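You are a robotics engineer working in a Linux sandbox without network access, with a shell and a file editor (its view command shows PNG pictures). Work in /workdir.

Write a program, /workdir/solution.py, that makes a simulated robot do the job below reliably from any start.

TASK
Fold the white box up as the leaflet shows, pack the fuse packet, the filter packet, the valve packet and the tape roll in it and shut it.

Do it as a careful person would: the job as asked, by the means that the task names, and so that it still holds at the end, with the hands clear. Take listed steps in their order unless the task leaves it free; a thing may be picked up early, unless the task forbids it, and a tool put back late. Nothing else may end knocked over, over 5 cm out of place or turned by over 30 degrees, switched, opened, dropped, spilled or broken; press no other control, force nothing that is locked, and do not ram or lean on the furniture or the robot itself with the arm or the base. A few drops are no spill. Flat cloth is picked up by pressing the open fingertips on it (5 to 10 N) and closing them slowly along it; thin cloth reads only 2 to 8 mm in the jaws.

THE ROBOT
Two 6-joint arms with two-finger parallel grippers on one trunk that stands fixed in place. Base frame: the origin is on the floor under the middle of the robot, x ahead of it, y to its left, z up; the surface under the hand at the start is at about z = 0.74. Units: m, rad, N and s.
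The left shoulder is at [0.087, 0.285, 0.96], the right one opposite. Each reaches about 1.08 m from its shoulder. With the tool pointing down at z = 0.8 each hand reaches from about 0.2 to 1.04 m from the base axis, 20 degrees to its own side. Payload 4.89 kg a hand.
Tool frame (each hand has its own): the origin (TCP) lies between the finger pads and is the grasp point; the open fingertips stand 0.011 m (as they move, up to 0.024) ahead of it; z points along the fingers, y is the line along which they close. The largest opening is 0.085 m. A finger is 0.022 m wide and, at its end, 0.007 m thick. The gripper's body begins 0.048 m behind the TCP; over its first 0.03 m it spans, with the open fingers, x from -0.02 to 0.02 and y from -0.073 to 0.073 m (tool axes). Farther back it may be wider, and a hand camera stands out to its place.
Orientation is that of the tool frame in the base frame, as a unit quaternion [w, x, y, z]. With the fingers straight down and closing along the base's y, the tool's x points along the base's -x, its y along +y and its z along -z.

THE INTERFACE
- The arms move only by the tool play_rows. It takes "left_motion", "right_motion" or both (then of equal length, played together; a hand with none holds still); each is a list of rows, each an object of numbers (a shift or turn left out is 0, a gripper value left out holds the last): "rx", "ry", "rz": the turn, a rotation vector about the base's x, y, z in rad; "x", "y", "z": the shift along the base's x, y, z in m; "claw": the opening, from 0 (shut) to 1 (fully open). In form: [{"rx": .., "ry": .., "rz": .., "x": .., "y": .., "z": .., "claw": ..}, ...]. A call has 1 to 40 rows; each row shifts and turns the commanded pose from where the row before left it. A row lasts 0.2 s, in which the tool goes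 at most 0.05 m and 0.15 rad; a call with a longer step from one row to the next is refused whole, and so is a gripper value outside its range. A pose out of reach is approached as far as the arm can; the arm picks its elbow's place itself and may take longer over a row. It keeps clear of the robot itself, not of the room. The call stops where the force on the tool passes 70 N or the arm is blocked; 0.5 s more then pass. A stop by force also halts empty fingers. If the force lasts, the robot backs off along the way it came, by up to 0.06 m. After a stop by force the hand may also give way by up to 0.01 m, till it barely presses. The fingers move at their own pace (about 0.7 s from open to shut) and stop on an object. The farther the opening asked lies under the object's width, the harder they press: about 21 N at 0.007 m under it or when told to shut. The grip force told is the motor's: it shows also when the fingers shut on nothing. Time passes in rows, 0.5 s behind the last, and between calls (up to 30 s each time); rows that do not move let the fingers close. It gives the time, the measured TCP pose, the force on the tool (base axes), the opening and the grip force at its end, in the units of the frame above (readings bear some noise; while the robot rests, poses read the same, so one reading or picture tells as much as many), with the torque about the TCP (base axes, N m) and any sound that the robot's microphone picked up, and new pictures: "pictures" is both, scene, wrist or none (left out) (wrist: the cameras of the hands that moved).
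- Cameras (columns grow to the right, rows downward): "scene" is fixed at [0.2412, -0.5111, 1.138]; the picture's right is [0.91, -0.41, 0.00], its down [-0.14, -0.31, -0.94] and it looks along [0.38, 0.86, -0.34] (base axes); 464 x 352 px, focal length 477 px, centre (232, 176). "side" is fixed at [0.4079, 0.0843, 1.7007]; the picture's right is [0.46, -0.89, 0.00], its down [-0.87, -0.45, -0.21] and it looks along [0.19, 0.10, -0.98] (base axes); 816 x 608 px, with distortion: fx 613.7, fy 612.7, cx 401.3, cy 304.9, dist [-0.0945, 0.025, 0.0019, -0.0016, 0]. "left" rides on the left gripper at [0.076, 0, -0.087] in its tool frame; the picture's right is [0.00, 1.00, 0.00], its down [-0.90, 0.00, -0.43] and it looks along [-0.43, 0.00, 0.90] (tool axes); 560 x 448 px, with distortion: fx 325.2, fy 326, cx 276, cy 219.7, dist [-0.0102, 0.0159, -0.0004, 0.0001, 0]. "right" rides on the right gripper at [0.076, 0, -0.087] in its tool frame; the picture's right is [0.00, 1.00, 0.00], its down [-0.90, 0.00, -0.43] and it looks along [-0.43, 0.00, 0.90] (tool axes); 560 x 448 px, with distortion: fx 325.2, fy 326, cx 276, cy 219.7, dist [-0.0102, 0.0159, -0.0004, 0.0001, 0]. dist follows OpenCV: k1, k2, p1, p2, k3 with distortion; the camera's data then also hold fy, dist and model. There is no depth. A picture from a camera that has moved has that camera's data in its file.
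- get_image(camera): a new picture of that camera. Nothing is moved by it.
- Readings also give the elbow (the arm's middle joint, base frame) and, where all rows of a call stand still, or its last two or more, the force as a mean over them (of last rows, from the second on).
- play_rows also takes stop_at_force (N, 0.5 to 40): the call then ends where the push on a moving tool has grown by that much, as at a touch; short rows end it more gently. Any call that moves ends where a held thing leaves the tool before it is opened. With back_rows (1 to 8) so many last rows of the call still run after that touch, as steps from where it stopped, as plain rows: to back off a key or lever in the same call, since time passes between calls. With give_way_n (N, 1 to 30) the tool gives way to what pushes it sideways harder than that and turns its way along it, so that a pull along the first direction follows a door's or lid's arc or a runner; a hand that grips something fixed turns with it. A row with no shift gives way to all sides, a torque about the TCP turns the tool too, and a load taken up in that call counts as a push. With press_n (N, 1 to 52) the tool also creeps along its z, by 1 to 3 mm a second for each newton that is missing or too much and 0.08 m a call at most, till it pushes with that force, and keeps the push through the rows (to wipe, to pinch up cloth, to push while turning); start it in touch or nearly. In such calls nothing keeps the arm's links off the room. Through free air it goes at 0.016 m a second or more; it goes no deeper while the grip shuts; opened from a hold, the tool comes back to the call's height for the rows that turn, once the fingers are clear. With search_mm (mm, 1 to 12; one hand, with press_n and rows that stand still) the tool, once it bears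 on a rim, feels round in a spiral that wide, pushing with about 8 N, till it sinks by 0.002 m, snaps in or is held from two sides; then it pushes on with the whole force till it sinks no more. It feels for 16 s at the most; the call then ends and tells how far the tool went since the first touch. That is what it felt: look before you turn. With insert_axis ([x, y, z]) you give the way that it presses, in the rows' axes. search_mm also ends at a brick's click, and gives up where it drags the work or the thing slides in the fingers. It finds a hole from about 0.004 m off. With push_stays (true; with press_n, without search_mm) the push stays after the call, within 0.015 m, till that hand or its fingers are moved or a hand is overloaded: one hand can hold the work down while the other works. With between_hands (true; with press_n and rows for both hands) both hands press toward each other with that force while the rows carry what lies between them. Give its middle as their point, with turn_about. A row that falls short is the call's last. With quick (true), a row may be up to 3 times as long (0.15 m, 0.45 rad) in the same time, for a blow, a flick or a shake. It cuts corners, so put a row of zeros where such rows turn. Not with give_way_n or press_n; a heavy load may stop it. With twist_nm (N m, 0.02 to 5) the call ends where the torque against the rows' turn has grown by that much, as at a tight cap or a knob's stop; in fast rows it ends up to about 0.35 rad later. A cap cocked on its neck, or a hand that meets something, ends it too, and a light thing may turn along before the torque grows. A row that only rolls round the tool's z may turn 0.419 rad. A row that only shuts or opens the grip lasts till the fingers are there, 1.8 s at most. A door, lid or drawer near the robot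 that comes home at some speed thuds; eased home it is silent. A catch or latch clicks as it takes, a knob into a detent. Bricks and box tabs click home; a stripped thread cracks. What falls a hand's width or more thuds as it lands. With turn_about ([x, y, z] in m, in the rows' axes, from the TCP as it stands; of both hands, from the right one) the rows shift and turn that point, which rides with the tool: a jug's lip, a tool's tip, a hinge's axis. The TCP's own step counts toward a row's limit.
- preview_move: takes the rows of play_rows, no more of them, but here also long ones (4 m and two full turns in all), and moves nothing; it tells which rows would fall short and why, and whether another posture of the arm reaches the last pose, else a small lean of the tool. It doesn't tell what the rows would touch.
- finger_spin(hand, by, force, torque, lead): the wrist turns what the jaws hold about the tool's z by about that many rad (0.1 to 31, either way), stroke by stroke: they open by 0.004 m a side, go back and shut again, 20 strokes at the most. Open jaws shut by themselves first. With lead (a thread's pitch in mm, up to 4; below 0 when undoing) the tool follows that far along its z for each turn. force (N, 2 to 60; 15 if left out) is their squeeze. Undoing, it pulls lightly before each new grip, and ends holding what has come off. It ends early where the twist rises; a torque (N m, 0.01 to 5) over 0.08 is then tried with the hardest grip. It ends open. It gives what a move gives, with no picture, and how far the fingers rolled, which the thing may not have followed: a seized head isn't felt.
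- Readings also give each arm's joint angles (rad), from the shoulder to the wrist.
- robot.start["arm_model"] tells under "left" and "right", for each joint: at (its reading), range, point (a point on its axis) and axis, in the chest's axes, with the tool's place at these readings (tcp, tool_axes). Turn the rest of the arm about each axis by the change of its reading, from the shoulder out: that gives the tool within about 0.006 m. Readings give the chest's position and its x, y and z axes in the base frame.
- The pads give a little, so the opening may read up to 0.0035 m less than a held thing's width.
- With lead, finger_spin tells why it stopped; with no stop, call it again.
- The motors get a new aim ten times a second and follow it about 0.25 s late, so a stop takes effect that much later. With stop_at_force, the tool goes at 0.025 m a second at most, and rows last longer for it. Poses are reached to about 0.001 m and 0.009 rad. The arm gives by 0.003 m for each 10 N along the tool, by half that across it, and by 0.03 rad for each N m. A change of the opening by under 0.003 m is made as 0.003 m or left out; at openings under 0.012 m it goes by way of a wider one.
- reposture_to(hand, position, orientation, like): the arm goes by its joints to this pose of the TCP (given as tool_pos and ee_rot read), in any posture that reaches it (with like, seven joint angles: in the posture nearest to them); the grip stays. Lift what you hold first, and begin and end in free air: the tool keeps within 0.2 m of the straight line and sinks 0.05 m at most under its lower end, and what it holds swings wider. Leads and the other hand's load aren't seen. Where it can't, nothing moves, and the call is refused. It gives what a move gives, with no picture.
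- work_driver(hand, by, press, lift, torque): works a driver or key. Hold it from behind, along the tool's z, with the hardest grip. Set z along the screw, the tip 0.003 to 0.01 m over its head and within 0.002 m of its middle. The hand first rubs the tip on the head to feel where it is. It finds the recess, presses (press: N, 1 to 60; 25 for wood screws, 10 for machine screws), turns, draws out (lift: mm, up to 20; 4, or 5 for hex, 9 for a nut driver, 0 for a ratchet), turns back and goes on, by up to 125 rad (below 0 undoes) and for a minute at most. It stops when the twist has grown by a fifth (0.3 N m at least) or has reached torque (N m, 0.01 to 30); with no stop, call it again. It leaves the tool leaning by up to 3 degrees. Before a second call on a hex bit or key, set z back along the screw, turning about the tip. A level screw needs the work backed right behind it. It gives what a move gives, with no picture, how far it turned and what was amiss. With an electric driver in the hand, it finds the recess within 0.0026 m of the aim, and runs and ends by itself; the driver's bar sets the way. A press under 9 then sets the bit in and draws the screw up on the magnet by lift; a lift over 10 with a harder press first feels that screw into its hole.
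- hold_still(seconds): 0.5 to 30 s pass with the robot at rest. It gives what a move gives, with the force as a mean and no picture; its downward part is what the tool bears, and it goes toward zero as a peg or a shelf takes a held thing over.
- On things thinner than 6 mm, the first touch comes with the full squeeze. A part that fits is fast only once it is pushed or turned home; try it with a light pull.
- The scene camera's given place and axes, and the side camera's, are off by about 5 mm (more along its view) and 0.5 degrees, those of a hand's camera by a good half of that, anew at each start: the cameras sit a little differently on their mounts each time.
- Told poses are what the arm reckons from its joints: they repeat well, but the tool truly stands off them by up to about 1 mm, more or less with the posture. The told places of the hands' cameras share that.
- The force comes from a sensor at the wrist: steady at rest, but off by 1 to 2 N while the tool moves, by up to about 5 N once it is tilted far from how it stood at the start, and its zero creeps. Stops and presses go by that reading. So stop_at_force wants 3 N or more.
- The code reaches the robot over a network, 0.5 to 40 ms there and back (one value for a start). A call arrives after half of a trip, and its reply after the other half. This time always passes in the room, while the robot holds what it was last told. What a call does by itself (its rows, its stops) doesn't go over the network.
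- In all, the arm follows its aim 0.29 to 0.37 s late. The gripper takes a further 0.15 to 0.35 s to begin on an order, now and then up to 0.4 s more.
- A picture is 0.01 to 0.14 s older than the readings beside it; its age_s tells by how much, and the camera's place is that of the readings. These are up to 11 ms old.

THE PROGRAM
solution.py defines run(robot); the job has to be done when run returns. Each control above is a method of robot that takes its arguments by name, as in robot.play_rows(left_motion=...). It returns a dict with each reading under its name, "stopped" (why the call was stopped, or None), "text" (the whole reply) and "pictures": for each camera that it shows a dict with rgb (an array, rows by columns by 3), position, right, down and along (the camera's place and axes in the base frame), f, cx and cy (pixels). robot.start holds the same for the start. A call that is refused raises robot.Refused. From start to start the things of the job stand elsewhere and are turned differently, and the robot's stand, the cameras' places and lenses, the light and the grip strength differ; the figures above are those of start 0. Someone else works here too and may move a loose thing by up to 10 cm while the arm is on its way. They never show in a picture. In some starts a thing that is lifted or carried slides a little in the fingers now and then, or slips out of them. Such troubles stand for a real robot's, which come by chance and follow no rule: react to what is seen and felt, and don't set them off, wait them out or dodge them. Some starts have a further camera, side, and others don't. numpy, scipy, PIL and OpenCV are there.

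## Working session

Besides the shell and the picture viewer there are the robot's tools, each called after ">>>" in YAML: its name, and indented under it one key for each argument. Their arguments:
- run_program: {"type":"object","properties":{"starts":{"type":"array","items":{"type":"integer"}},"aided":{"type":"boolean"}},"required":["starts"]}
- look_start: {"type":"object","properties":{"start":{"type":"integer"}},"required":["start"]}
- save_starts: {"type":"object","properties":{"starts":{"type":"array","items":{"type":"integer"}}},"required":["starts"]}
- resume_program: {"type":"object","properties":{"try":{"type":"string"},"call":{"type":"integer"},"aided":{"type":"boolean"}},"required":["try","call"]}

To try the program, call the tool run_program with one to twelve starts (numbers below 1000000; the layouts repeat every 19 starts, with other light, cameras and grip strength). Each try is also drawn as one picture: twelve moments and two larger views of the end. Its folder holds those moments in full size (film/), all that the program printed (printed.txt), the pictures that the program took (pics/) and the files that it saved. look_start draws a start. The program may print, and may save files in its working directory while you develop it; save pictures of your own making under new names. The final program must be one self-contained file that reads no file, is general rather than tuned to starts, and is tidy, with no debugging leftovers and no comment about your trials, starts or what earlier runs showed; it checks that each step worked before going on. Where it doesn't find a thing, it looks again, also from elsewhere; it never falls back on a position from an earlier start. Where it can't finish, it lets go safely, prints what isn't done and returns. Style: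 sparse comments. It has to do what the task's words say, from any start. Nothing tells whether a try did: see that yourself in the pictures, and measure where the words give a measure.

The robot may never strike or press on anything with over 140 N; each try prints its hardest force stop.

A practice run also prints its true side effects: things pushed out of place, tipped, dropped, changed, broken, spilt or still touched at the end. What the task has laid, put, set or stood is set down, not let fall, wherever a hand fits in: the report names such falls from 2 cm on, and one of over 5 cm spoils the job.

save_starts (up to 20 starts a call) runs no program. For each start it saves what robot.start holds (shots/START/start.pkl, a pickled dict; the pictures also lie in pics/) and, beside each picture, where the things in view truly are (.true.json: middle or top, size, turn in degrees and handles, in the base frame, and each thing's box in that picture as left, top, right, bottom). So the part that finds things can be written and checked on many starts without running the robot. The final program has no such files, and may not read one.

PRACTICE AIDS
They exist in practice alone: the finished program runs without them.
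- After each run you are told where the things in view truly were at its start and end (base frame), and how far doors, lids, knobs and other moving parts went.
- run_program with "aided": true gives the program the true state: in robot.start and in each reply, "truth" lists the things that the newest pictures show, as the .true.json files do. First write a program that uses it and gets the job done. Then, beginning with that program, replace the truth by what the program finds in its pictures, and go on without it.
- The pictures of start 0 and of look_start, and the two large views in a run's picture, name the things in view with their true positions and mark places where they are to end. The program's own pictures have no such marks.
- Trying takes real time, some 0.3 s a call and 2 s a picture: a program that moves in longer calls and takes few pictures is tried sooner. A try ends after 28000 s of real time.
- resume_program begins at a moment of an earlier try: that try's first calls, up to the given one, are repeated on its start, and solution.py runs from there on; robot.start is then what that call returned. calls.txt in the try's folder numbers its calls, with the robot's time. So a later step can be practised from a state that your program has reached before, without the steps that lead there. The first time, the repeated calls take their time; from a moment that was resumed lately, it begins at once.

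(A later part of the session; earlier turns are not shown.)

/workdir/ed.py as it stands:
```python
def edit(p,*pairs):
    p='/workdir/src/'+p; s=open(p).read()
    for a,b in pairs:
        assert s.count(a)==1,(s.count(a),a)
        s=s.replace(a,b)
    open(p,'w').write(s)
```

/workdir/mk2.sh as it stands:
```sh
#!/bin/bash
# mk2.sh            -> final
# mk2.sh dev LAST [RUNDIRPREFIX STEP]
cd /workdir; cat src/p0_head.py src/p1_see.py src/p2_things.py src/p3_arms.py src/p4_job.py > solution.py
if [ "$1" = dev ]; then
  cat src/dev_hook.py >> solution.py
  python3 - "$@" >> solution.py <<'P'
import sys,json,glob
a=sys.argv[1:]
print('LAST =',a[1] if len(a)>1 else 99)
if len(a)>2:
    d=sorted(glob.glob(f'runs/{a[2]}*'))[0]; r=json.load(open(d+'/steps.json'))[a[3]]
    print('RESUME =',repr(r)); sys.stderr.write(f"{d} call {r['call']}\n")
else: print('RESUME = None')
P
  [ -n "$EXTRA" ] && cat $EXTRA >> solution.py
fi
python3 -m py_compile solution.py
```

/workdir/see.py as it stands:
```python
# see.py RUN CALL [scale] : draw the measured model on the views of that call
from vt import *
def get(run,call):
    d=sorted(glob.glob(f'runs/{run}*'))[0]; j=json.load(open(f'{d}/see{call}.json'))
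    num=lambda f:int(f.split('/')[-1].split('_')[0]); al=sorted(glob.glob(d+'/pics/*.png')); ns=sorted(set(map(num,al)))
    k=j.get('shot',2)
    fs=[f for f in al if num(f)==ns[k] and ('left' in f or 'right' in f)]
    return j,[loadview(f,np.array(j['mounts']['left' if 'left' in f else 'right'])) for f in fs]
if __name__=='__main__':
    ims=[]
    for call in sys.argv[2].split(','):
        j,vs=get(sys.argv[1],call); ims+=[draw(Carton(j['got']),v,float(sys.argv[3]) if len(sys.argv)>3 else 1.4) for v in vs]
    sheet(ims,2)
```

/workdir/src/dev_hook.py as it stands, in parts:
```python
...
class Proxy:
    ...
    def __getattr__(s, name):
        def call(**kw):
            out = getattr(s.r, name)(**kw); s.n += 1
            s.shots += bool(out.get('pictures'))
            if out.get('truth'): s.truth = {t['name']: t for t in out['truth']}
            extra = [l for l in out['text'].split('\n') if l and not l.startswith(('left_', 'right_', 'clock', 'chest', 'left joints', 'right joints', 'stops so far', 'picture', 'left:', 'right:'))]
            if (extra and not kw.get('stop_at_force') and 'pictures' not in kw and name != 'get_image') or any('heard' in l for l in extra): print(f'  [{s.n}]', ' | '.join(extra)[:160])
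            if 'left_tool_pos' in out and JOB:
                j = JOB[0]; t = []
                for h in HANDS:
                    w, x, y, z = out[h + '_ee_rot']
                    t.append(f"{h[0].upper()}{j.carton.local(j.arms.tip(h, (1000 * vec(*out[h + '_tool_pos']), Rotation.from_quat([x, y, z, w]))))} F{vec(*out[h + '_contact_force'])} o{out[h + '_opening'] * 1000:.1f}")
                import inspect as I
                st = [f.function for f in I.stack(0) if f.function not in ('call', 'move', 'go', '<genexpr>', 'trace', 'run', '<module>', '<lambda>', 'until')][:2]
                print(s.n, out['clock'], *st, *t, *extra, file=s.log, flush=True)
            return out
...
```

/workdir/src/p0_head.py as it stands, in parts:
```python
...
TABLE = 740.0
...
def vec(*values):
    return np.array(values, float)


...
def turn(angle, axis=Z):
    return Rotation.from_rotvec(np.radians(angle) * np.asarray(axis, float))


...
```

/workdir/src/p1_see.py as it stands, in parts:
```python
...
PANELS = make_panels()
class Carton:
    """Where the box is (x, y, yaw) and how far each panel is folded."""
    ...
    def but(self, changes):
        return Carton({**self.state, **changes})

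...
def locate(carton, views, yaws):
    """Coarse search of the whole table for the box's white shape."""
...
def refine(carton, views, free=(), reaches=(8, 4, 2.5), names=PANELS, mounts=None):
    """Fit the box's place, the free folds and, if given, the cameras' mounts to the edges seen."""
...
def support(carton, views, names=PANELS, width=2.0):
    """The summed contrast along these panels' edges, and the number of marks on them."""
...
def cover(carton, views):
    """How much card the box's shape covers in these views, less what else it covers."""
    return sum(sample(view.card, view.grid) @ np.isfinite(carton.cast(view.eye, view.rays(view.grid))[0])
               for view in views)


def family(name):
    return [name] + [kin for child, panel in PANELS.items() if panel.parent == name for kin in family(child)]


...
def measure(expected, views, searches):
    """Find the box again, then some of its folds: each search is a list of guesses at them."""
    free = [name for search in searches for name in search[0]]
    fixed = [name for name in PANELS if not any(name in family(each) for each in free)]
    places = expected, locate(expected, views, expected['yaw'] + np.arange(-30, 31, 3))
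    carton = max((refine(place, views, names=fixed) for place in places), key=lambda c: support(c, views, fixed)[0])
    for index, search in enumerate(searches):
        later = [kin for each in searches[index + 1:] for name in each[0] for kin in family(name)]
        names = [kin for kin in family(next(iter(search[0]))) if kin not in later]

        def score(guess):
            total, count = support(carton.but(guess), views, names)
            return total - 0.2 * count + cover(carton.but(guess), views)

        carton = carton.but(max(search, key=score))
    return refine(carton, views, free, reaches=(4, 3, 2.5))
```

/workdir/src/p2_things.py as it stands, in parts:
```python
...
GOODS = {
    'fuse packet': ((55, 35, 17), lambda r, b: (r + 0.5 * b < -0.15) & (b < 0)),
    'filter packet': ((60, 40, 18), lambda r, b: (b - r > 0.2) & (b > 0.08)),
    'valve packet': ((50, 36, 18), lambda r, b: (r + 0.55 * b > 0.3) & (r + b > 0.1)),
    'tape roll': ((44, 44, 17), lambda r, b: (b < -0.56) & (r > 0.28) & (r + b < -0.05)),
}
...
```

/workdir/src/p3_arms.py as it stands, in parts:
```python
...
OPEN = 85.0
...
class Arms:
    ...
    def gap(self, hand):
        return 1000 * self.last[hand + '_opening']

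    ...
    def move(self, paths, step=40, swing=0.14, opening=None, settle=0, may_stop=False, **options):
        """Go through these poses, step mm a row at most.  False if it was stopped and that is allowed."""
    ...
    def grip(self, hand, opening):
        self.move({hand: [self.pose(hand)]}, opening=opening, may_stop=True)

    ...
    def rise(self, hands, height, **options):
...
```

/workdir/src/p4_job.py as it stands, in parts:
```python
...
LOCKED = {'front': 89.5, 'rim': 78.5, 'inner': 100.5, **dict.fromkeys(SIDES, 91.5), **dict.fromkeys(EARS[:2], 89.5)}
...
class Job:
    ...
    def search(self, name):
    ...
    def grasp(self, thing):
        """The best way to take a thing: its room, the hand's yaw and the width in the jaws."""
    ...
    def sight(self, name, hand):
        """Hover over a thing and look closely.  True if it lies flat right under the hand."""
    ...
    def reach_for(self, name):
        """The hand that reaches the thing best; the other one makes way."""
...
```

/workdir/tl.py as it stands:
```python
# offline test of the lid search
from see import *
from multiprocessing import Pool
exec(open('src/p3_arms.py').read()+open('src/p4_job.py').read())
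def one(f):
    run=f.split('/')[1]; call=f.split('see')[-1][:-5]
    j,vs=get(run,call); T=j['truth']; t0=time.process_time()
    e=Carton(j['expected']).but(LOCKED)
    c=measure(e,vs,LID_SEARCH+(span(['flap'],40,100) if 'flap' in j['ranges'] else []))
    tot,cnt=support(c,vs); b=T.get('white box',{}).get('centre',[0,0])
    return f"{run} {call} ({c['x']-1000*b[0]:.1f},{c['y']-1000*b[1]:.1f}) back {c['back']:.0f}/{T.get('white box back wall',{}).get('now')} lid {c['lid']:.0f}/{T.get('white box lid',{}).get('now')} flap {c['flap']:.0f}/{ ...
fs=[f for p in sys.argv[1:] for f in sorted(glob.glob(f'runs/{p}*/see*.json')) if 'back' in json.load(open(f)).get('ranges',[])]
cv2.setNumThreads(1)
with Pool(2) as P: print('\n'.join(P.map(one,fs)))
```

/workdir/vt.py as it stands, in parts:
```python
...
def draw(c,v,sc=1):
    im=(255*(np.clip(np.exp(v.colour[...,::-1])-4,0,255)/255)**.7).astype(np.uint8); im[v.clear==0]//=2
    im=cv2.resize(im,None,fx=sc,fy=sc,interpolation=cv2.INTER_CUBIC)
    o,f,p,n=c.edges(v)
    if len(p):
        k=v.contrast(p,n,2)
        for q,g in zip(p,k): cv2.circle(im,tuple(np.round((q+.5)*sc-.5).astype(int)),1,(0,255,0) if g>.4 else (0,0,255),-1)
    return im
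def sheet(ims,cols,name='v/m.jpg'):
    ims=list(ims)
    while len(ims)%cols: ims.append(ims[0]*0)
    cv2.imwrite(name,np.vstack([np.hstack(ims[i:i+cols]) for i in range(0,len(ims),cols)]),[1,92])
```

```bash
cd /workdir && for x in "15 140 162" "15 170 190" "4 165 184"; do set -- $x; echo "== $1"; awk -v a=$2 -v b=$3 '$1>a && $1<=b' runs/053_start$1/moves.txt | sed 's/wrap_front_wall roll/W/; s/press_tabs_home roll/P/; s/  */ /g' | cut -c1-140; done
```

```text
== 15
141 357.6 W L[-0.2 26. 3.6] F[ 0.4 -0.6 31.8] o0.0 R[ 0.4 -83.1 29.6] F[ 1.8 2.3 -1.2] o85.1
142 361.3 W L[-0.2 26. 3.6] F[ 0.5 -0.7 31.8] o0.0 R[ 0.4 -54.3 65.2] F[ 0.5 -1.6 -3.6] o85.1
143 364.0 W L[-0.1 26. 3.6] F[ 0.7 -0.8 31.7] o0.0 R[ 0.6 -72.9 57.3] F[ 0.3 0.1 -0.3] o47.9
144 365.2 W L[-0.1 26. 3.6] F[ 0.9 -0.7 31.4] o0.0 R[ 1.1 -73.5 50.7] F[2.2 0.2 0.1] o40.3
145 366.7 W L[-0.1 26. 3.6] F[ 0.5 -0.8 31.6] o0.0 R[ 0.7 -73.4 45.1] F[ 0.8 -0.9 -0.9] o34.7
146 369.1 W L[-0.3 26. 4.9] F[ 1.6 -2.4 6.2] o0.0 R[ 0.7 -73.5 40.4] F[1.4 1.3 1.3] o27.1 stopped in row 5 (right hand): the held thing left
147 370.0 W L[-0.4 25.9 5. ] F[ 1.9 -2.3 6.2] o0.0 R[ 0.8 -73.9 38.5] F[-0.4 3.6 6.2] o27.1
148 371.7 W L[-0.3 25.7 5.1] F[ 2. -2.6 3.8] o0.0 R[ 1.2 -74.9 33.1] F[-0.4 1.5 2. ] o17.5 stopped in row 3 (right hand): the held thing lef
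149 372.6 W L[-0.4 25.6 5.2] F[ 1.8 -2.7 3.4] o0.0 R[ 1.1 -75.4 32.5] F[0.9 4.9 6.6] o17.5
150 373.9 W L[-0.5 25.7 5.2] F[ 1.8 -2. 3.2] o0.0 R[ 1. -75.7 30. ] F[-2.3 0.5 17.1] o16.8
151 375.4 W L[-0.6 25.8 5.4] F[ 2.1 -2.9 4.2] o0.0 R[ 1.1 -78.6 28.2] F[-1.2 11. 21.3] o14.9
152 377.3 W L[-0.7 25.8 5.1] F[ 1.8 -1.3 2.9] o0.0 R[ 1.6 -81.1 21.9] F[ -2.6 -12.7 31.9] o9.2
153 378.9 rise press_tabs_home L[-1.1 25.9 89.6] F[ 1.6 -1. 1.4] o0.0 R[ 1.5 -80.5 21.6] F[ -0.2 -10.4 28.6] o9.2
154 381.2 P L[ 59.4 -77.6 65.9] F[ 2.1 -1.4 1. ] o0.0 R[ 1.5 -80. 21.6] F[-2.3 -9.7 31.7] o9.2
155 382.9 P L[ 60.4 -77.6 60. ] F[ 0.3 0.4 11.7] o0.0 R[ 1.5 -79.9 21.5] F[-0.4 -8.2 25.7] o9.2
156 383.9 P L[ 60.5 -77.6 59.8] F[-2. 1.8 21. ] o0.0 R[ 1.5 -79.8 21.4] F[-0.4 -9.2 29.3] o9.2
157 385.0 P L[ 60.5 -77.5 59.6] F[-3.8 2.7 29.2] o0.0 R[ 1.6 -79.8 21.4] F[ 0.7 -7.9 25.3] o9.2
158 386.1 P L[ 60.4 -77.7 59.1] F[-5.7 3.6 38. ] o0.0 R[ 1.6 -79.7 21.3] F[ 1.3 -8. 25.6] o9.2
159 387.2 P L[ 60.4 -77.7 58.9] F[-4.7 3.2 42.9] o0.0 R[ 1.7 -79.7 21.2] F[ 1.9 -7.9 25.7] o9.2
160 388.2 P L[ 60.6 -77.6 58.3] F[-6.3 4.5 49.9] o0.0 R[ 1.7 -79.8 20.6] F[ 2.6 -7.8 23.7] o9.2
161 391.3 P L[ 59.4 119.7 119.9] F[ 1.6 -0.4 -0.1] o0.0 R[ 1.8 -79.5 20.2] F[ 1.5 -6.3 22.6] o9.2
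162 393.2 grip press_tabs_home L[ 59.3 119.7 119.9] F[ 1.4 0. -0.1] o0.0 R[ 1.5 -79.5 20.5] F[0.1 0.9 1.3] o34.0
== 15
171 415.1 W L[-0.8 26.8 3.7] F[ 5.2 -0.2 28.3] o0.0 R[ -0.3 -54.2 64.1] F[ 3.1 -0.4 -0.7] o85.1
172 417.8 W L[-0.8 26.8 3.7] F[ 5.3 -0.1 28.4] o0.0 R[ 0.2 -72.8 55.6] F[ 1.4 0.7 -1.4] o48.5
173 419.1 W L[-0.9 26.8 3.7] F[ 4.5 0. 29.1] o0.0 R[ -0.2 -73.6 49. ] F[ 1.5 -0.1 -1.4] o40.9
174 420.6 W L[-0.9 26.8 3.7] F[ 5.1 -0.7 28.3] o0.0 R[ -0.3 -73.3 43.5] F[ 0.5 -0.2 -1.3] o35.3
175 422.2 W L[-0.9 26.8 3.7] F[ 5. -0.9 28.3] o0.0 R[ -0.5 -75. 37.7] F[1.8 0.7 1.1] o26.7
176 424.5 W L[-0.9 26.9 4.9] F[-0.2 -2.7 6.6] o0.0 R[ -0.3 -74.8 32.5] F[1.4 4. 0.9] o18.5 stopped in row 3 (right hand): the held thing lef
177 425.4 W L[-0.9 26.9 5. ] F[-0.1 -2.4 6.7] o0.0 R[ -0.4 -75.6 30.7] F[0.3 5. 2.2] o18.8
178 427.3 W L[-0.7 26.8 5. ] F[ 0.6 -2.5 6.7] o0.0 R[ -0.1 -77. 24.3] F[-0.6 2.4 1.6] o14.9
179 428.7 W L[-0.5 26.9 5. ] F[ 0.6 -2.5 5.6] o0.0 R[ 0.4 -81.2 22.5] F[-1.1 6.6 7. ] o9.2
180 430.0 W L[-0.4 27. 5. ] F[ 1.2 -1.8 5.3] o0.0 R[ 0.4 -81.2 22.4] F[-5.2 -9.2 29. ] o9.2
181 431.7 rise press_tabs_home L[-1.2 26.3 89. ] F[ 1.4 -1.5 1.1] o0.0 R[ 0.5 -81.1 22.3] F[ -5.4 -10. 31.6] o9.2
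182 434.0 P L[ 59.1 -76.6 64.8] F[ 2. -0.6 0.4] o0.0 R[ 0.6 -80.8 22.3] F[-5.9 -9.1 29.5] o9.2
183 435.6 P L[ 60.1 -77. 59.2] F[-0.4 1.2 12.8] o0.0 R[ 0.6 -80.8 22.1] F[-5.8 -9.5 30.8] o9.2
184 436.7 P L[ 60.1 -77. 59.1] F[-1.8 1.5 19.6] o0.0 R[ 0.6 -80.7 22. ] F[-4.4 -8.4 28.7] o9.2
185 437.8 P L[ 60.5 -77.3 58.7] F[-3.7 1.9 27.7] o0.0 R[ 0.7 -80.6 21.9] F[-3.4 -8.2 27.2] o9.2
186 438.9 P L[ 60.6 -77.1 58.4] F[-3.8 2.4 36.1] o0.0 R[ 0.9 -80.6 21.7] F[-3. -8.4 27.8] o9.2
187 439.9 P L[ 60.6 -76.9 57.7] F[-6.2 5.9 42.9] o0.0 R[ 1.1 -80.4 21.2] F[-2.3 -8.6 25.1] o9.2
188 441.0 P L[ 60.7 -76.6 56.4] F[-4.9 6.5 49.4] o0.0 R[ 1. -80.6 20.3] F[-2.6 -9.4 26.2] o9.6 heard: click, click
189 444.1 P L[ 59.9 120.5 118.7] F[ 0.9 -0.3 0.8] o0.0 R[ 1.1 -80.2 20.2] F[-2.2 -6.6 23.1] o9.6
190 446.2 P L[ 62.9 197.9 118.6] F[ 0.9 -0.2 0.9] o0.0 R[ 1.5 -75. 20. ] F[-0.4 9.2 20.4] o9.6
== 4
166 401.9 W L[ 0.1 27.3 4.4] F[-2.1 -2.4 29.2] o0.0 R[ 0.2 -73.1 45.5] F[ 1.4 -1.1 -2.4] o34.8
167 403.5 W L[ 0.1 27.4 4.4] F[-2.2 -2.6 29.4] o0.0 R[ 0.3 -73.9 40.7] F[0.2 1.1 3.7] o27.1
168 404.8 W L[ 0.2 27.4 4.5] F[-1.1 -3.2 28.6] o0.0 R[ 0.4 -73.7 39.5] F[-1.9 5.1 14.3] o22.1
169 406.3 W L[ 0.1 27. 5.1] F[-1.3 0.8 5.2] o0.0 R[ 0.7 -74.1 29.1] F[0.7 1.7 0.9] o13.9 stopped in row 3 (right hand): the held thing left 
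170 407.4 W L[ 0.2 26.8 5.1] F[-0.6 -0.3 4.8] o0.0 R[ 0.1 -75.5 25.6] F[0.6 4.8 3.9] o14.9
171 408.8 W L[-0. 26.6 5.2] F[-0.5 -1. 4.8] o0.0 R[ 0.5 -78.9 25.3] F[ 0.9 9.3 11.5] o14.9
172 410.0 W L[-0.1 26.8 5.2] F[ 0.3 -0.6 4.3] o0.0 R[ 1. -78.5 23.6] F[-3.3 -4.8 27.6] o15.1
173 411.7 rise press_tabs_home L[ 0.3 26.9 88.9] F[-0.4 0.8 0.9] o0.0 R[ 1.1 -78.4 22.9] F[-2.1 -4.3 26.2] o15.1
174 413.9 P L[ 59.6 -77.3 64.8] F[-1. -0.4 -1.7] o0.0 R[ 1.2 -78.2 22.7] F[-2.4 -3.8 26.3] o15.1
175 415.5 P L[ 60.3 -77. 57.8] F[-1.4 -0.3 4.7] o0.0 R[ 1.3 -78.3 22.7] F[-1.8 -4. 25.2] o15.1
176 416.5 P L[ 60.8 -76.7 56.6] F[-2.4 1.8 10.3] o0.0 R[ 1.3 -78.3 22.6] F[-1.4 -4.6 25.4] o15.1
177 417.6 P L[ 60.9 -76.5 56.2] F[-4.6 1.6 17.4] o0.0 R[ 1.3 -78.3 22.6] F[-0.8 -4.4 24.8] o15.1
178 418.6 P L[ 60.7 -76.7 56.1] F[-5.8 2. 22.8] o0.0 R[ 1.4 -78.3 22.6] F[-0.6 -4.4 24.6] o15.1
179 419.6 P L[ 60.8 -76.7 56. ] F[-6.2 4.4 29.7] o0.0 R[ 1.4 -78.3 22.6] F[-0.1 -4.5 24.6] o15.1
180 420.7 P L[ 60.9 -76.7 55.9] F[-8.2 5.5 37.6] o0.0 R[ 1.6 -78.3 22.6] F[ 0.7 -4.4 23.8] o15.1
181 421.7 P L[ 60.9 -76.8 55.8] F[-9.7 6. 44.9] o0.0 R[ 1.6 -78.3 22.5] F[ 1.4 -4.7 23.4] o15.1
182 425.4 P L[ 61.2 119.8 118.5] F[ 0.6 -0.6 0.8] o0.0 R[ 1.6 -78.2 22.4] F[-1.8 -2.8 25.6] o14.9
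183 427.6 grip press_tabs_home L[ 61.6 119.8 118.2] F[ 0.3 -0.8 0.6] o0.0 R[ 1.5 -78.1 22.4] F[ 0.8 0.7 -0.4] o33.6
184 429.0 rise inspect L[ 61.6 119.8 118.2] F[ 0.4 -0.8 0.7] o0.0 R[ -0.3 -78.4 99.8] F[ 0.5 0.6 -0.4] o33.6
```

```bash
cd /workdir && for d in runs/047* runs/052* runs/053*; do echo "$d"; grep -B2 "heard: click" $d/moves.txt | sed 's/wrap_front_wall roll/W/; s/press_tabs_home roll/P/; s/  */ /g' | cut -c1-130; done; grep -h "grasp_force" -r runs/053_start11/*.txt | head -3
```

```text
runs/047_start0
149 350.2 P L[ 60.3 -77.1 59.3] F[-9.8 5.5 37.4] o0.0 R[ 2.1 -79.4 16.3] F[ 3.1 -5.7 11.4] o9.2
150 351.2 P L[ 60.2 -76.7 57.8] F[-10.6 7.3 40.5] o0.0 R[ 2. -79.4 14.4] F[ 5. -4.8 6.1] o9.2
151 352.3 P L[ 60.3 -76.6 57.4] F[-12.4 7.1 48.5] o0.0 R[ 2.1 -79.3 14.1] F[ 5.7 -4.6 5.7] o9.5 heard: click, click
runs/052_start2
155 369.7 P L[ 59.9 -77. 58.6] F[-3.2 2.4 21.8] o0.0 R[ 1.7 -79.9 22.9] F[-1.1 -8.2 27.6] o9.2
156 370.8 P L[ 60. -76.5 57.2] F[-4.2 3.5 25.8] o0.0 R[ 1.6 -79.4 21.5] F[-0.8 -8.1 23.7] o9.7
157 371.9 P L[ 60.1 -76.6 56.7] F[-5.7 5.3 32.4] o0.0 R[ 1.7 -79.5 21. ] F[-0.5 -8.4 22.6] o9.7 heard: click, click
runs/052_start3
147 352.8 P L[ 60.2 -77.4 59.2] F[-8.6 4.6 36.2] o0.0 R[ 2.3 -79.2 19.5] F[ 2.2 -5.7 17. ] o9.2
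148 353.9 P L[ 60.3 -76.9 57.6] F[-9.5 6.5 39.1] o0.0 R[ 2.1 -79.4 17.7] F[ 3.4 -4.6 12.3] o9.5
149 354.9 P L[ 60.5 -76.8 57.2] F[-11.2 6.1 47.1] o0.0 R[ 2.2 -79.2 17.4] F[ 4.4 -4.4 10.6] o9.5 heard: click, click
runs/052_start4
runs/053_start11
155 368.1 P L[ 60. -76.6 59.2] F[-5.3 2.4 28. ] o0.0 R[ 2.5 -80.7 20.8] F[-0.6 -7.7 22.8] o9.3
156 369.1 P L[ 60.1 -76.3 58. ] F[-6.6 4.4 33.5] o0.0 R[ 2.3 -80.8 19.7] F[ 0.6 -7.3 19.7] o9.3
157 370.2 P L[ 59.9 -76.2 57. ] F[-6.7 5.8 37.6] o0.0 R[ 2.4 -80.5 19. ] F[ 0.3 -7.5 19.2] o9.6 heard: click, click
runs/053_start15
186 438.9 P L[ 60.6 -77.1 58.4] F[-3.8 2.4 36.1] o0.0 R[ 0.9 -80.6 21.7] F[-3. -8.4 27.8] o9.2
187 439.9 P L[ 60.6 -76.9 57.7] F[-6.2 5.9 42.9] o0.0 R[ 1.1 -80.4 21.2] F[-2.3 -8.6 25.1] o9.2
188 441.0 P L[ 60.7 -76.6 56.4] F[-4.9 6.5 49.4] o0.0 R[ 1. -80.6 20.3] F[-2.6 -9.4 26.2] o9.6 heard: click, click
runs/053_start4
runs/053_start6
146 358.3 P L[ 59.7 -76.8 59.8] F[-3.7 1.8 15.6] o0.0 R[ 0.3 -77.1 20.8] F[-1.5 -0.6 20.7] o9.1
147 359.4 P L[ 59.8 -76.5 58.5] F[-5.1 3.5 21.5] o0.0 R[ 0.4 -77.4 19.3] F[-0.7 -1.1 17.1] o9.1
148 360.4 P L[ 59.9 -76.3 57.7] F[-6.3 3.1 27.2] o0.0 R[ 0.6 -77.3 18.5] F[ 0.3 -0.5 14.9] o9.6 heard: click, click
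runs/053_start9
167 426.6 P L[ 60. -77.3 59.2] F[-5.8 4.7 36.5] o0.0 R[ 2. -79. 16.8] F[ 3. -3.9 10.3] o9.3
168 427.7 P L[ 60.2 -76.7 57.6] F[-7. 6.5 39.6] o0.0 R[ 2.1 -78.9 14.9] F[ 3.5 -4.1 5.3] o9.3
169 428.7 P L[ 60.4 -76.6 57.3] F[-9.1 6.1 47.7] o0.0 R[ 2.1 -78.8 14.7] F[ 4.8 -3.3 4.8] o9.3 heard: click, click
```

```bash
cd /workdir && python3 - <<'E'
from see import *
ims=[]
for run,call in (('053_start9','296'),('053_start6','286')):
    j,vs=get(run,call); ims+=[draw(Carton(j['got']),v,1.0) for v in vs]
sheet(ims,2)
E
```

```text
(no output)
```

View /workdir/v/m.jpg

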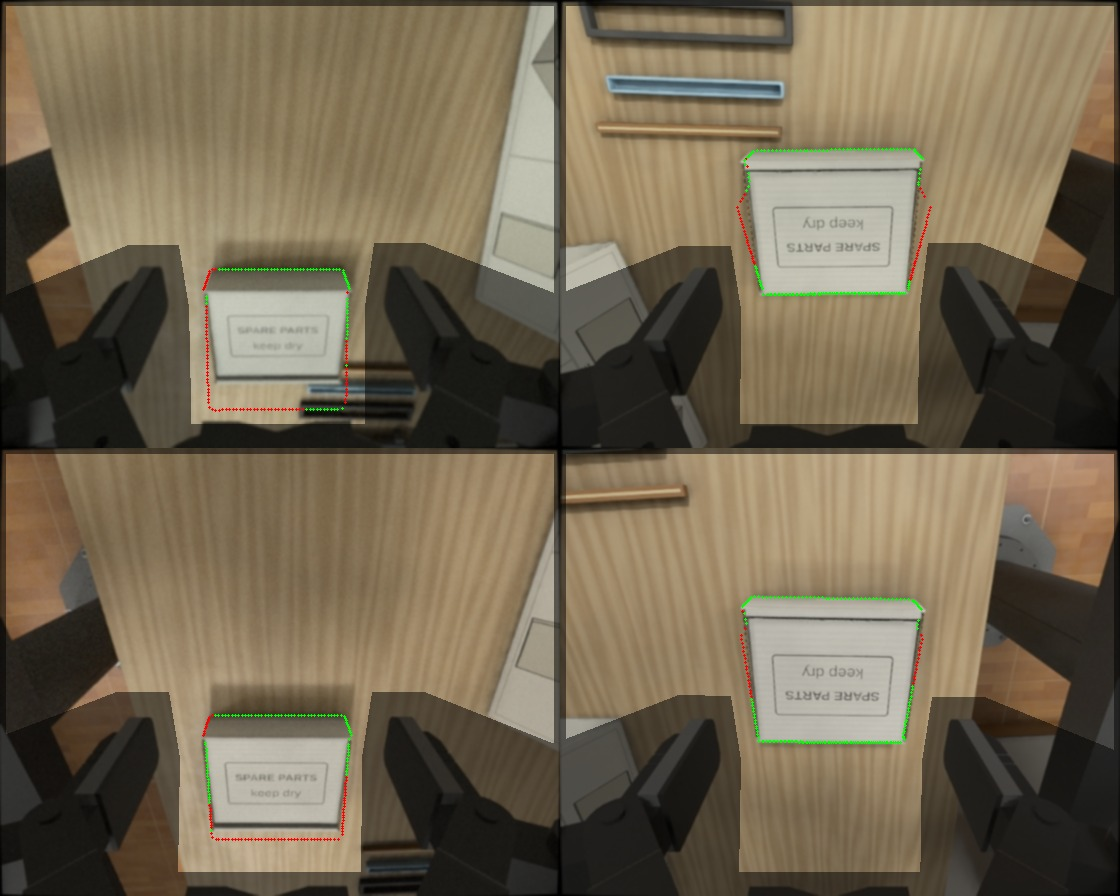

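```bash
cd /workdir && python3 - <<'E'
from ed import edit
edit('p1_see.py',("""        names = [kin for kin in family(next(iter(search[0]))) if kin not in later]
""","""        names = [name for name in PANELS if name not in later]
"""))
edit('dev_hook.py',("""o{out[h + '_opening'] * 1000:.1f}")""","""o{out[h + '_opening'] * 1000:.1f}" + (f"g{out[h + '_grasp_force']:.0f}" if out[h + '_opening'] > .002 and out[h + '_grasp_force'] else ''))"""))
E
export OMP_NUM_THREADS=1 OPENBLAS_NUM_THREADS=1; python3 tl.py 052 053 &
cat > x.py <<'E'
def griptest(self):
    arms = self.arms
    for name in GOODS:
        hand = self.reach_for(name); self.sight(name, hand); thing = self.things[name]
        _, yaw, width = self.grasp(thing)
        point, attitude = vec(*thing.place, TABLE + 3.5), turn(yaw)
        arms.move({hand: [(point + 65 * Z, attitude)]}, opening=min(width + 18, OPEN))
        arms.move({hand: [(point + 22 * Z, attitude)]}, 15)
        arms.move({hand: [(point, attitude)]}, 5, may_stop=True, stop_at_force=8)
        out = []
        for under in (0, 1, 2, 3, 4, 6, 9):
            arms.grip(hand, width - under); out.append(f"{under}:{width - arms.gap(hand):.1f}/{arms.last[hand + '_grasp_force']:.0f}" + ('!' if 'crack' in arms.last['text'] else ''))
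            arms.grip(hand, width + 10)
        print(name, width, *out)
        arms.rise([hand], 100)
STEPS = STEPS[:1] + (('', griptest),)
E
EXTRA=x.py ./mk2.sh dev 99; wait
```

```text
052_start2 200 (1.0,0.6) back 44/None lid -2/0.2 flap 63/61.3 sup 0.70 17s
052_start2 247 (1.0,0.6) back 44/None lid -3/0.2 flap 63/61.3 sup 0.70 18s
052_start2 271 (0.2,0.2) back 89/None lid 94/93.8 flap 53/86.0 sup 0.82 18s
052_start3 192 (1.5,1.9) back 46/None lid -5/0.1 flap 62/60.2 sup 0.71 17s
052_start3 246 (1.6,1.8) back 47/None lid -6/0.1 flap 62/60.2 sup 0.72 17s
052_start3 261 (-1.5,1.1) back 31/None lid -1/-1.3 flap 54/56.2 sup 0.79 18s
052_start3 285 (0.7,0.9) back 88/None lid 93/93.9 flap 84/85.8 sup 0.91 18s
053_start11 201 (0.9,1.3) back 46/None lid -5/0.1 flap 62/60.3 sup 0.75 17s
053_start11 248 (1.0,1.4) back 46/None lid -6/0.1 flap 62/60.3 sup 0.75 17s
053_start11 272 (-0.4,0.9) back 89/None lid 81/94.1 flap 86/85.7 sup 0.59 18s
053_start11 287 (-0.7,0.5) back 89/None lid 88/94.1 flap 67/85.7 sup 0.86 18s
053_start6 216 (0.3,0.1) back 44/None lid -0/3.0 flap 62/60.5 sup 0.75 16s
053_start6 263 (0.7,0.5) back 45/None lid -1/3.0 flap 62/60.5 sup 0.73 16s
053_start6 286 (-0.6,0.7) back 89/None lid 94/94.0 flap 72/85.7 sup 0.93 17s
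053_start6 301 (-0.5,-0.3) back 89/None lid 94/94.4 flap 72/85.3 sup 0.93 17s
053_start9 225 (-0.3,1.7) back 42/None lid -1/0.2 flap 62/61.1 sup 0.70 16s
053_start9 272 (-0.1,1.6) back 44/None lid -3/0.2 flap 62/61.1 sup 0.71 16s
053_start9 296 (-2.4,1.2) back 89/None lid 82/94.2 flap 57/85.6 sup 0.64 17s
053_start9 311 (-0.3,1.4) back 89/None lid 94/94.1 flap 72/85.6 sup 0.88 17s
```

>>> run_program:
  starts: [11,6]

```text
start 11: the program ran to its end; ended at 129 s after 83 calls; force stops 0; side effects: none; picture: runs/054_start11/film.png
truly, at the start (base frame, m): white box middle [0.609, 0.02, 0.741], turned 1.0 degrees; fuse packet middle [0.706, 0.408, 0.748], turned 111.0 degrees; white box inside top [0.608, 0.022, 0.743], turned 1.0 degrees; filter packet middle [0.801, 0.136, 0.749], turned -169.0 degrees; valve packet middle [0.747, -0.086, 0.752], turned 115.0 degrees; tape roll middle [0.82, -0.071, 0.748], turned 18.0 degrees; white box inner wall middle [0.612, -0.14, 0.741], turned to 0.0 degrees (shut 90.0, open 0.0); white box lid flap middle [0.602, 0.322, 0.741], turned to 0.0 degrees (shut 90.0, open 0.0); white box wall top middle [0.611, -0.113, 0.741], turned to 0.0 degrees (shut 90.0, open 0.0); white box front wall middle [0.611, -0.086, 0.741], turned to -0.0 degrees (shut 90.0, open 0.0); white box right lid wing middle [0.71, 0.231, 0.741], turned to 0.0 degrees (shut 90.0, open 0.0); white box left front ear middle [0.495, -0.09, 0.741], turned to -0.0 degrees (shut 90.0, open 0.0); white box lid middle [0.604, 0.226, 0.741], turned to 0.0 degrees (shut 90.0, open 0.0); white box right front ear middle [0.726, -0.085, 0.741], turned to -0.0 degrees (shut 90.0, open 0.0); white box left lid wing middle [0.499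, 0.227, 0.741], turned to 0.0 degrees (shut 90.0, open 0.0); heater bar middle [0.808, -0.26, 0.746], turned 0.0 degrees
truly, at the end (base frame, m): white box middle [0.607, 0.02, 0.742], turned 1.0 degrees; fuse packet middle [0.706, 0.408, 0.748], turned 110.0 degrees; white box inside top [0.607, 0.022, 0.743], turned 1.0 degrees; filter packet middle [0.801, 0.135, 0.749], turned -169.0 degrees; valve packet middle [0.749, -0.085, 0.752], turned 114.0 degrees; tape roll middle [0.819, -0.069, 0.748], turned 19.0 degrees; white box right front ear middle [0.724, -0.086, 0.742], turned to 0.0 degrees (shut 90.0, open 0.0); white box right side middle [0.722, 0.021, 0.742], turned to -0.0 degrees (shut 90.0, open 0.0); box leaflet middle [0.997, 0.059, 0.873], turned -87.0 degrees; heater bar middle [0.808, -0.26, 0.746], turned 0.0 degrees; white box front wall middle [0.608, -0.086, 0.742], turned to 0.0 degrees (shut 90.0, open 0.0); white box wall top middle [0.609, -0.113, 0.742], turned to -0.0 degrees (shut 90.0, open 0.0); white box right back ear middle [0.721, 0.127, 0.742], turned to 0.0 degrees (shut 90.0, open 0.0); white box inner wall middle [0.609, -0.14, 0.742], turned to -0.0 degrees (shut 90.0, open 0.0); drip tray middle [0.808, -0.305, 0.747], turned 0.0 degrees; white box back wall middle [0.605, 0.126, 0.742], turned to -0.0 degrees (shut 90.0, open 0.0)
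truly, parts that move: white box inner wall turns from 90 (shut) to 0 (open) degrees: 0 at the start, 0 to 0 on the way, -0 at the end; white box lid flap turns from 90 (shut) to 0 (open) degrees: 0 at the start, 0 to 0 on the way, 0 at the end; white box wall top turns from 90 (shut) to 0 (open) degrees: 0 at the start, 0 to 0 on the way, -0 at the end; white box front wall turns from 90 (shut) to 0 (open) degrees: -0 at the start, -0 to -0 on the way, 0 at the end; white box right lid wing turns from 90 (shut) to 0 (open) degrees: 0 at the start, 0 to 0 on the way, 0 at the end; white box left front ear turns from 90 (shut) to 0 (open) degrees: -0 at the start, -0 to -0 on the way, 0 at the end; white box lid turns from 90 (shut) to 0 (open) degrees: 0 at the start, 0 to 0 on the way, 0 at the end; white box right front ear turns from 90 (shut) to 0 (open) degrees: -0 at the start, -0 to -0 on the way, 0 at the end
#0 survey [0] t=0
   (609.1,19.3,1.4) edge 386.0 {'l': 0.0, 'r': 0.0}
#1 griptest [4] t=11
fuse packet 35.0 0:-0.3/0 1:0.3/2 2:0.3/5 3:0.3/7 4:0.6/8 6:0.6/14 9:1.5/19
filter packet 40.0 0:0.0/1 1:0.0/2 2:0.3/5 3:0.3/6 4:0.3/9 6:0.9/14 9:1.6/19
valve packet 36.0 0:-0.3/0 1:-0.9/4 2:-0.9/6 3:-0.9/9 4:-0.9/11 6:-0.3/18 9:-0.3/28
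tape roll 44.0 0:0.0/0 1:1.2/0 2:2.2/0 3:2.5/2 4:2.5/18 6:2.5/18 9:2.5/18
DONE 129.2

start 6: the program ran to its end; ended at 130 s after 83 calls; force stops 0; side effects: none; picture: runs/054_start6/film.png
truly, at the start (base frame, m): white box middle [0.524, -0.029, 0.741], turned -23.0 degrees; fuse packet middle [0.586, 0.353, 0.748], turned 39.0 degrees; white box inside top [0.525, -0.028, 0.743], turned -23.0 degrees; filter packet middle [0.681, 0.156, 0.752], turned 141.0 degrees; valve packet middle [0.717, 0.05, 0.751], turned -140.0 degrees; tape roll middle [0.759, -0.066, 0.748], turned 35.0 degrees; white box lid flap middle [0.642, 0.249, 0.741], turned to 0.0 degrees (shut 90.0, open 0.0); heater bar middle [0.708, -0.26, 0.746], turned 0.0 degrees; drip tray middle [0.708, -0.305, 0.747], turned 0.0 degrees; white box lid middle [0.605, 0.16, 0.741], turned to -0.0 degrees (shut 90.0, open 0.0); white box right front ear middle [0.589, -0.173, 0.741], turned to -0.0 degrees (shut 90.0, open 0.0); white box left lid wing middle [0.509, 0.204, 0.741], turned to 0.0 degrees (shut 90.0, open 0.0); box leaflet middle [0.874, 0.206, 0.873], turned -94.0 degrees; oblong gasket middle [0.708, -0.365, 0.746], turned 0.0 degrees; white box right lid wing middle [0.703, 0.122, 0.741], turned to 0.0 degrees (shut 90.0, open 0.0); white box right side middle [0.631, -0.075, 0.741], turned to -0.0 degrees (shut 90.0, open 0.0)
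truly, at the end (base frame, m): white box middle [0.524, -0.03, 0.742], turned -23.0 degrees; fuse packet middle [0.585, 0.354, 0.748], turned 39.0 degrees; white box inside top [0.525, -0.028, 0.743], turned -23.0 degrees; filter packet middle [0.681, 0.155, 0.752], turned 141.0 degrees; valve packet middle [0.717, 0.051, 0.751], turned -139.0 degrees; tape roll middle [0.759, -0.065, 0.748], turned 35.0 degrees; white box right back ear middle [0.671, 0.022, 0.741], turned to -0.0 degrees (shut 90.0, open 0.0); white box right side middle [0.631, -0.075, 0.741], turned to -0.0 degrees (shut 90.0, open 0.0); white box right lid wing middle [0.703, 0.122, 0.742], turned to 0.0 degrees (shut 90.0, open 0.0); heater bar middle [0.708, -0.26, 0.746], turned 0.0 degrees; white box right front ear middle [0.589, -0.174, 0.742], turned to 0.0 degrees (shut 90.0, open 0.0); white box back wall middle [0.565, 0.068, 0.742], turned to -0.0 degrees (shut 90.0, open 0.0); drip tray middle [0.708, -0.305, 0.747], turned 0.0 degrees; box leaflet middle [0.874, 0.206, 0.873], turned -94.0 degrees; white box lid middle [0.605, 0.16, 0.741], turned to 0.0 degrees (shut 90.0, open 0.0); white box front wall middle [0.483, -0.127, 0.742], turned to -0.0 degrees (shut 90.0, open 0.0)
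truly, parts that move: white box lid flap turns from 90 (shut) to 0 (open) degrees: 0 at the start, 0 to 0 on the way, 0 at the end; white box lid turns from 90 (shut) to 0 (open) degrees: -0 at the start, -0 to -0 on the way, 0 at the end; white box right front ear turns from 90 (shut) to 0 (open) degrees: -0 at the start, -0 to -0 on the way, 0 at the end; white box left lid wing turns from 90 (shut) to 0 (open) degrees: 0 at the start, 0 to 0 on the way, 0 at the end; white box right lid wing turns from 90 (shut) to 0 (open) degrees: 0 at the start, 0 to 0 on the way, 0 at the end; white box right side turns from 90 (shut) to 0 (open) degrees: -0 at the start, -0 to -0 on the way, -0 at the end; white box right back ear turns from 90 (shut) to 0 (open) degrees: -0 at the start, -0 to -0 on the way, -0 at the end; white box back wall turns from 90 (shut) to 0 (open) degrees: -0 at the start, -0 to -0 on the way, -0 at the end
#0 survey [0] t=0
   (523.4,-31.2,-22.8) edge 286.0 {'l': 0.0, 'r': 0.0}
#1 griptest [4] t=11
fuse packet 35.0 0:-0.1/0 1:0.2/2 2:0.2/4 3:0.2/4 4:0.2/7 6:0.7/11 9:0.7/18
filter packet 40.0 0:-0.3/0 1:0.0/1 2:0.5/4 3:0.5/4 4:0.5/6 6:0.5/11 9:0.7/18
valve packet 36.0 0:-0.4/0 1:0.1/1 2:0.4/4 3:0.4/4 4:0.4/9 6:0.4/11 9:0.9/17
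tape roll 44.0 0:0.1/0 1:0.8/0 2:0.8/2 3:0.8/17 4:0.8/18 6:0.8/18 9:0.8/18
DONE 130.4
```

```bash
cd /workdir && cat > t7.py <<'E'
from see import *
exec(open('src/p3_arms.py').read()+open('src/p4_job.py').read())
ims=[]
for run,call in (('053_start11','272'),('053_start9','296')):
    j,vs=get(run,call); e=Carton(j['expected']).but(LOCKED); b=j['truth']['white box']['centre']
    fixed=[n for n in PANELS if n not in family('back')]
    for ex in (e,e.but({'back':88,'lid':94,'flap':86})):
        places = ex, locate(ex, vs, ex['yaw'] + np.arange(-30, 31, 3))
        for p in places:
            c=refine(p,vs,names=fixed); print(np.round([p['x']-1000*b[0],p['y']-1000*b[1],c['x']-1000*b[0],c['y']-1000*b[1],c['yaw']],1),support(c,vs,fixed))
        names=[n for n in PANELS if n!='flap']
        print([ (l,int(support(c.but({'back':89,'lid':l}),vs,names)[0]),support(c.but({'back':89,'lid':l}),vs,names)[1],int(cover(c.but({'back':89,'lid':l}),vs))) for l in (70,76,82,88,91,94,97)])
    ims+=[draw(c,v,1.0) for v in vs]
sheet(ims,2)
E
python3 t7.py
```

```text
[ 0.   6.4 -0.6  1.2  0.7] (np.float32(212.12042), 295)
[ 1.  -2.  -0.6  1.2  0.8] (np.float32(212.7229), 295)
[(70, 205, 337, 495), (76, 223, 338, 520), (82, 211, 304, 549), (88, 298, 354, 553), (91, 314, 356, 553), (94, 268, 306, 553), (97, 269, 308, 553)]
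[0.  6.4 1.9 1.2 1.1] (np.float32(222.05347), 237)
[ 1.  -2.   1.9  1.2  1.1] (np.float32(222.01173), 237)
[(70, 213, 340, 501), (76, 225, 339, 523), (82, 253, 375, 550), (88, 350, 388, 557), (91, 360, 393, 557), (94, 308, 340, 557), (97, 308, 340, 557)]
[-1.1  6.6  0.6  1.6  2.4] (np.float32(211.77194), 296)
[0.  0.  0.6 1.6 2.4] (np.float32(211.77957), 296)
[(70, 216, 335, 511), (76, 233, 337, 523), (82, 230, 303, 547), (88, 275, 318, 549), (91, 292, 335, 549), (94, 265, 305, 549), (97, 266, 306, 549)]
[-1.1  6.6  0.6  1.7  2.4] (np.float32(209.58786), 236)
[0.  0.  0.6 1.7 2.4] (np.float32(209.57387), 236)
[(70, 220, 339, 511), (76, 234, 339, 523), (82, 276, 375, 551), (88, 310, 353, 549), (91, 325, 369, 549), (94, 298, 339, 549), (97, 298, 339, 549)]
```

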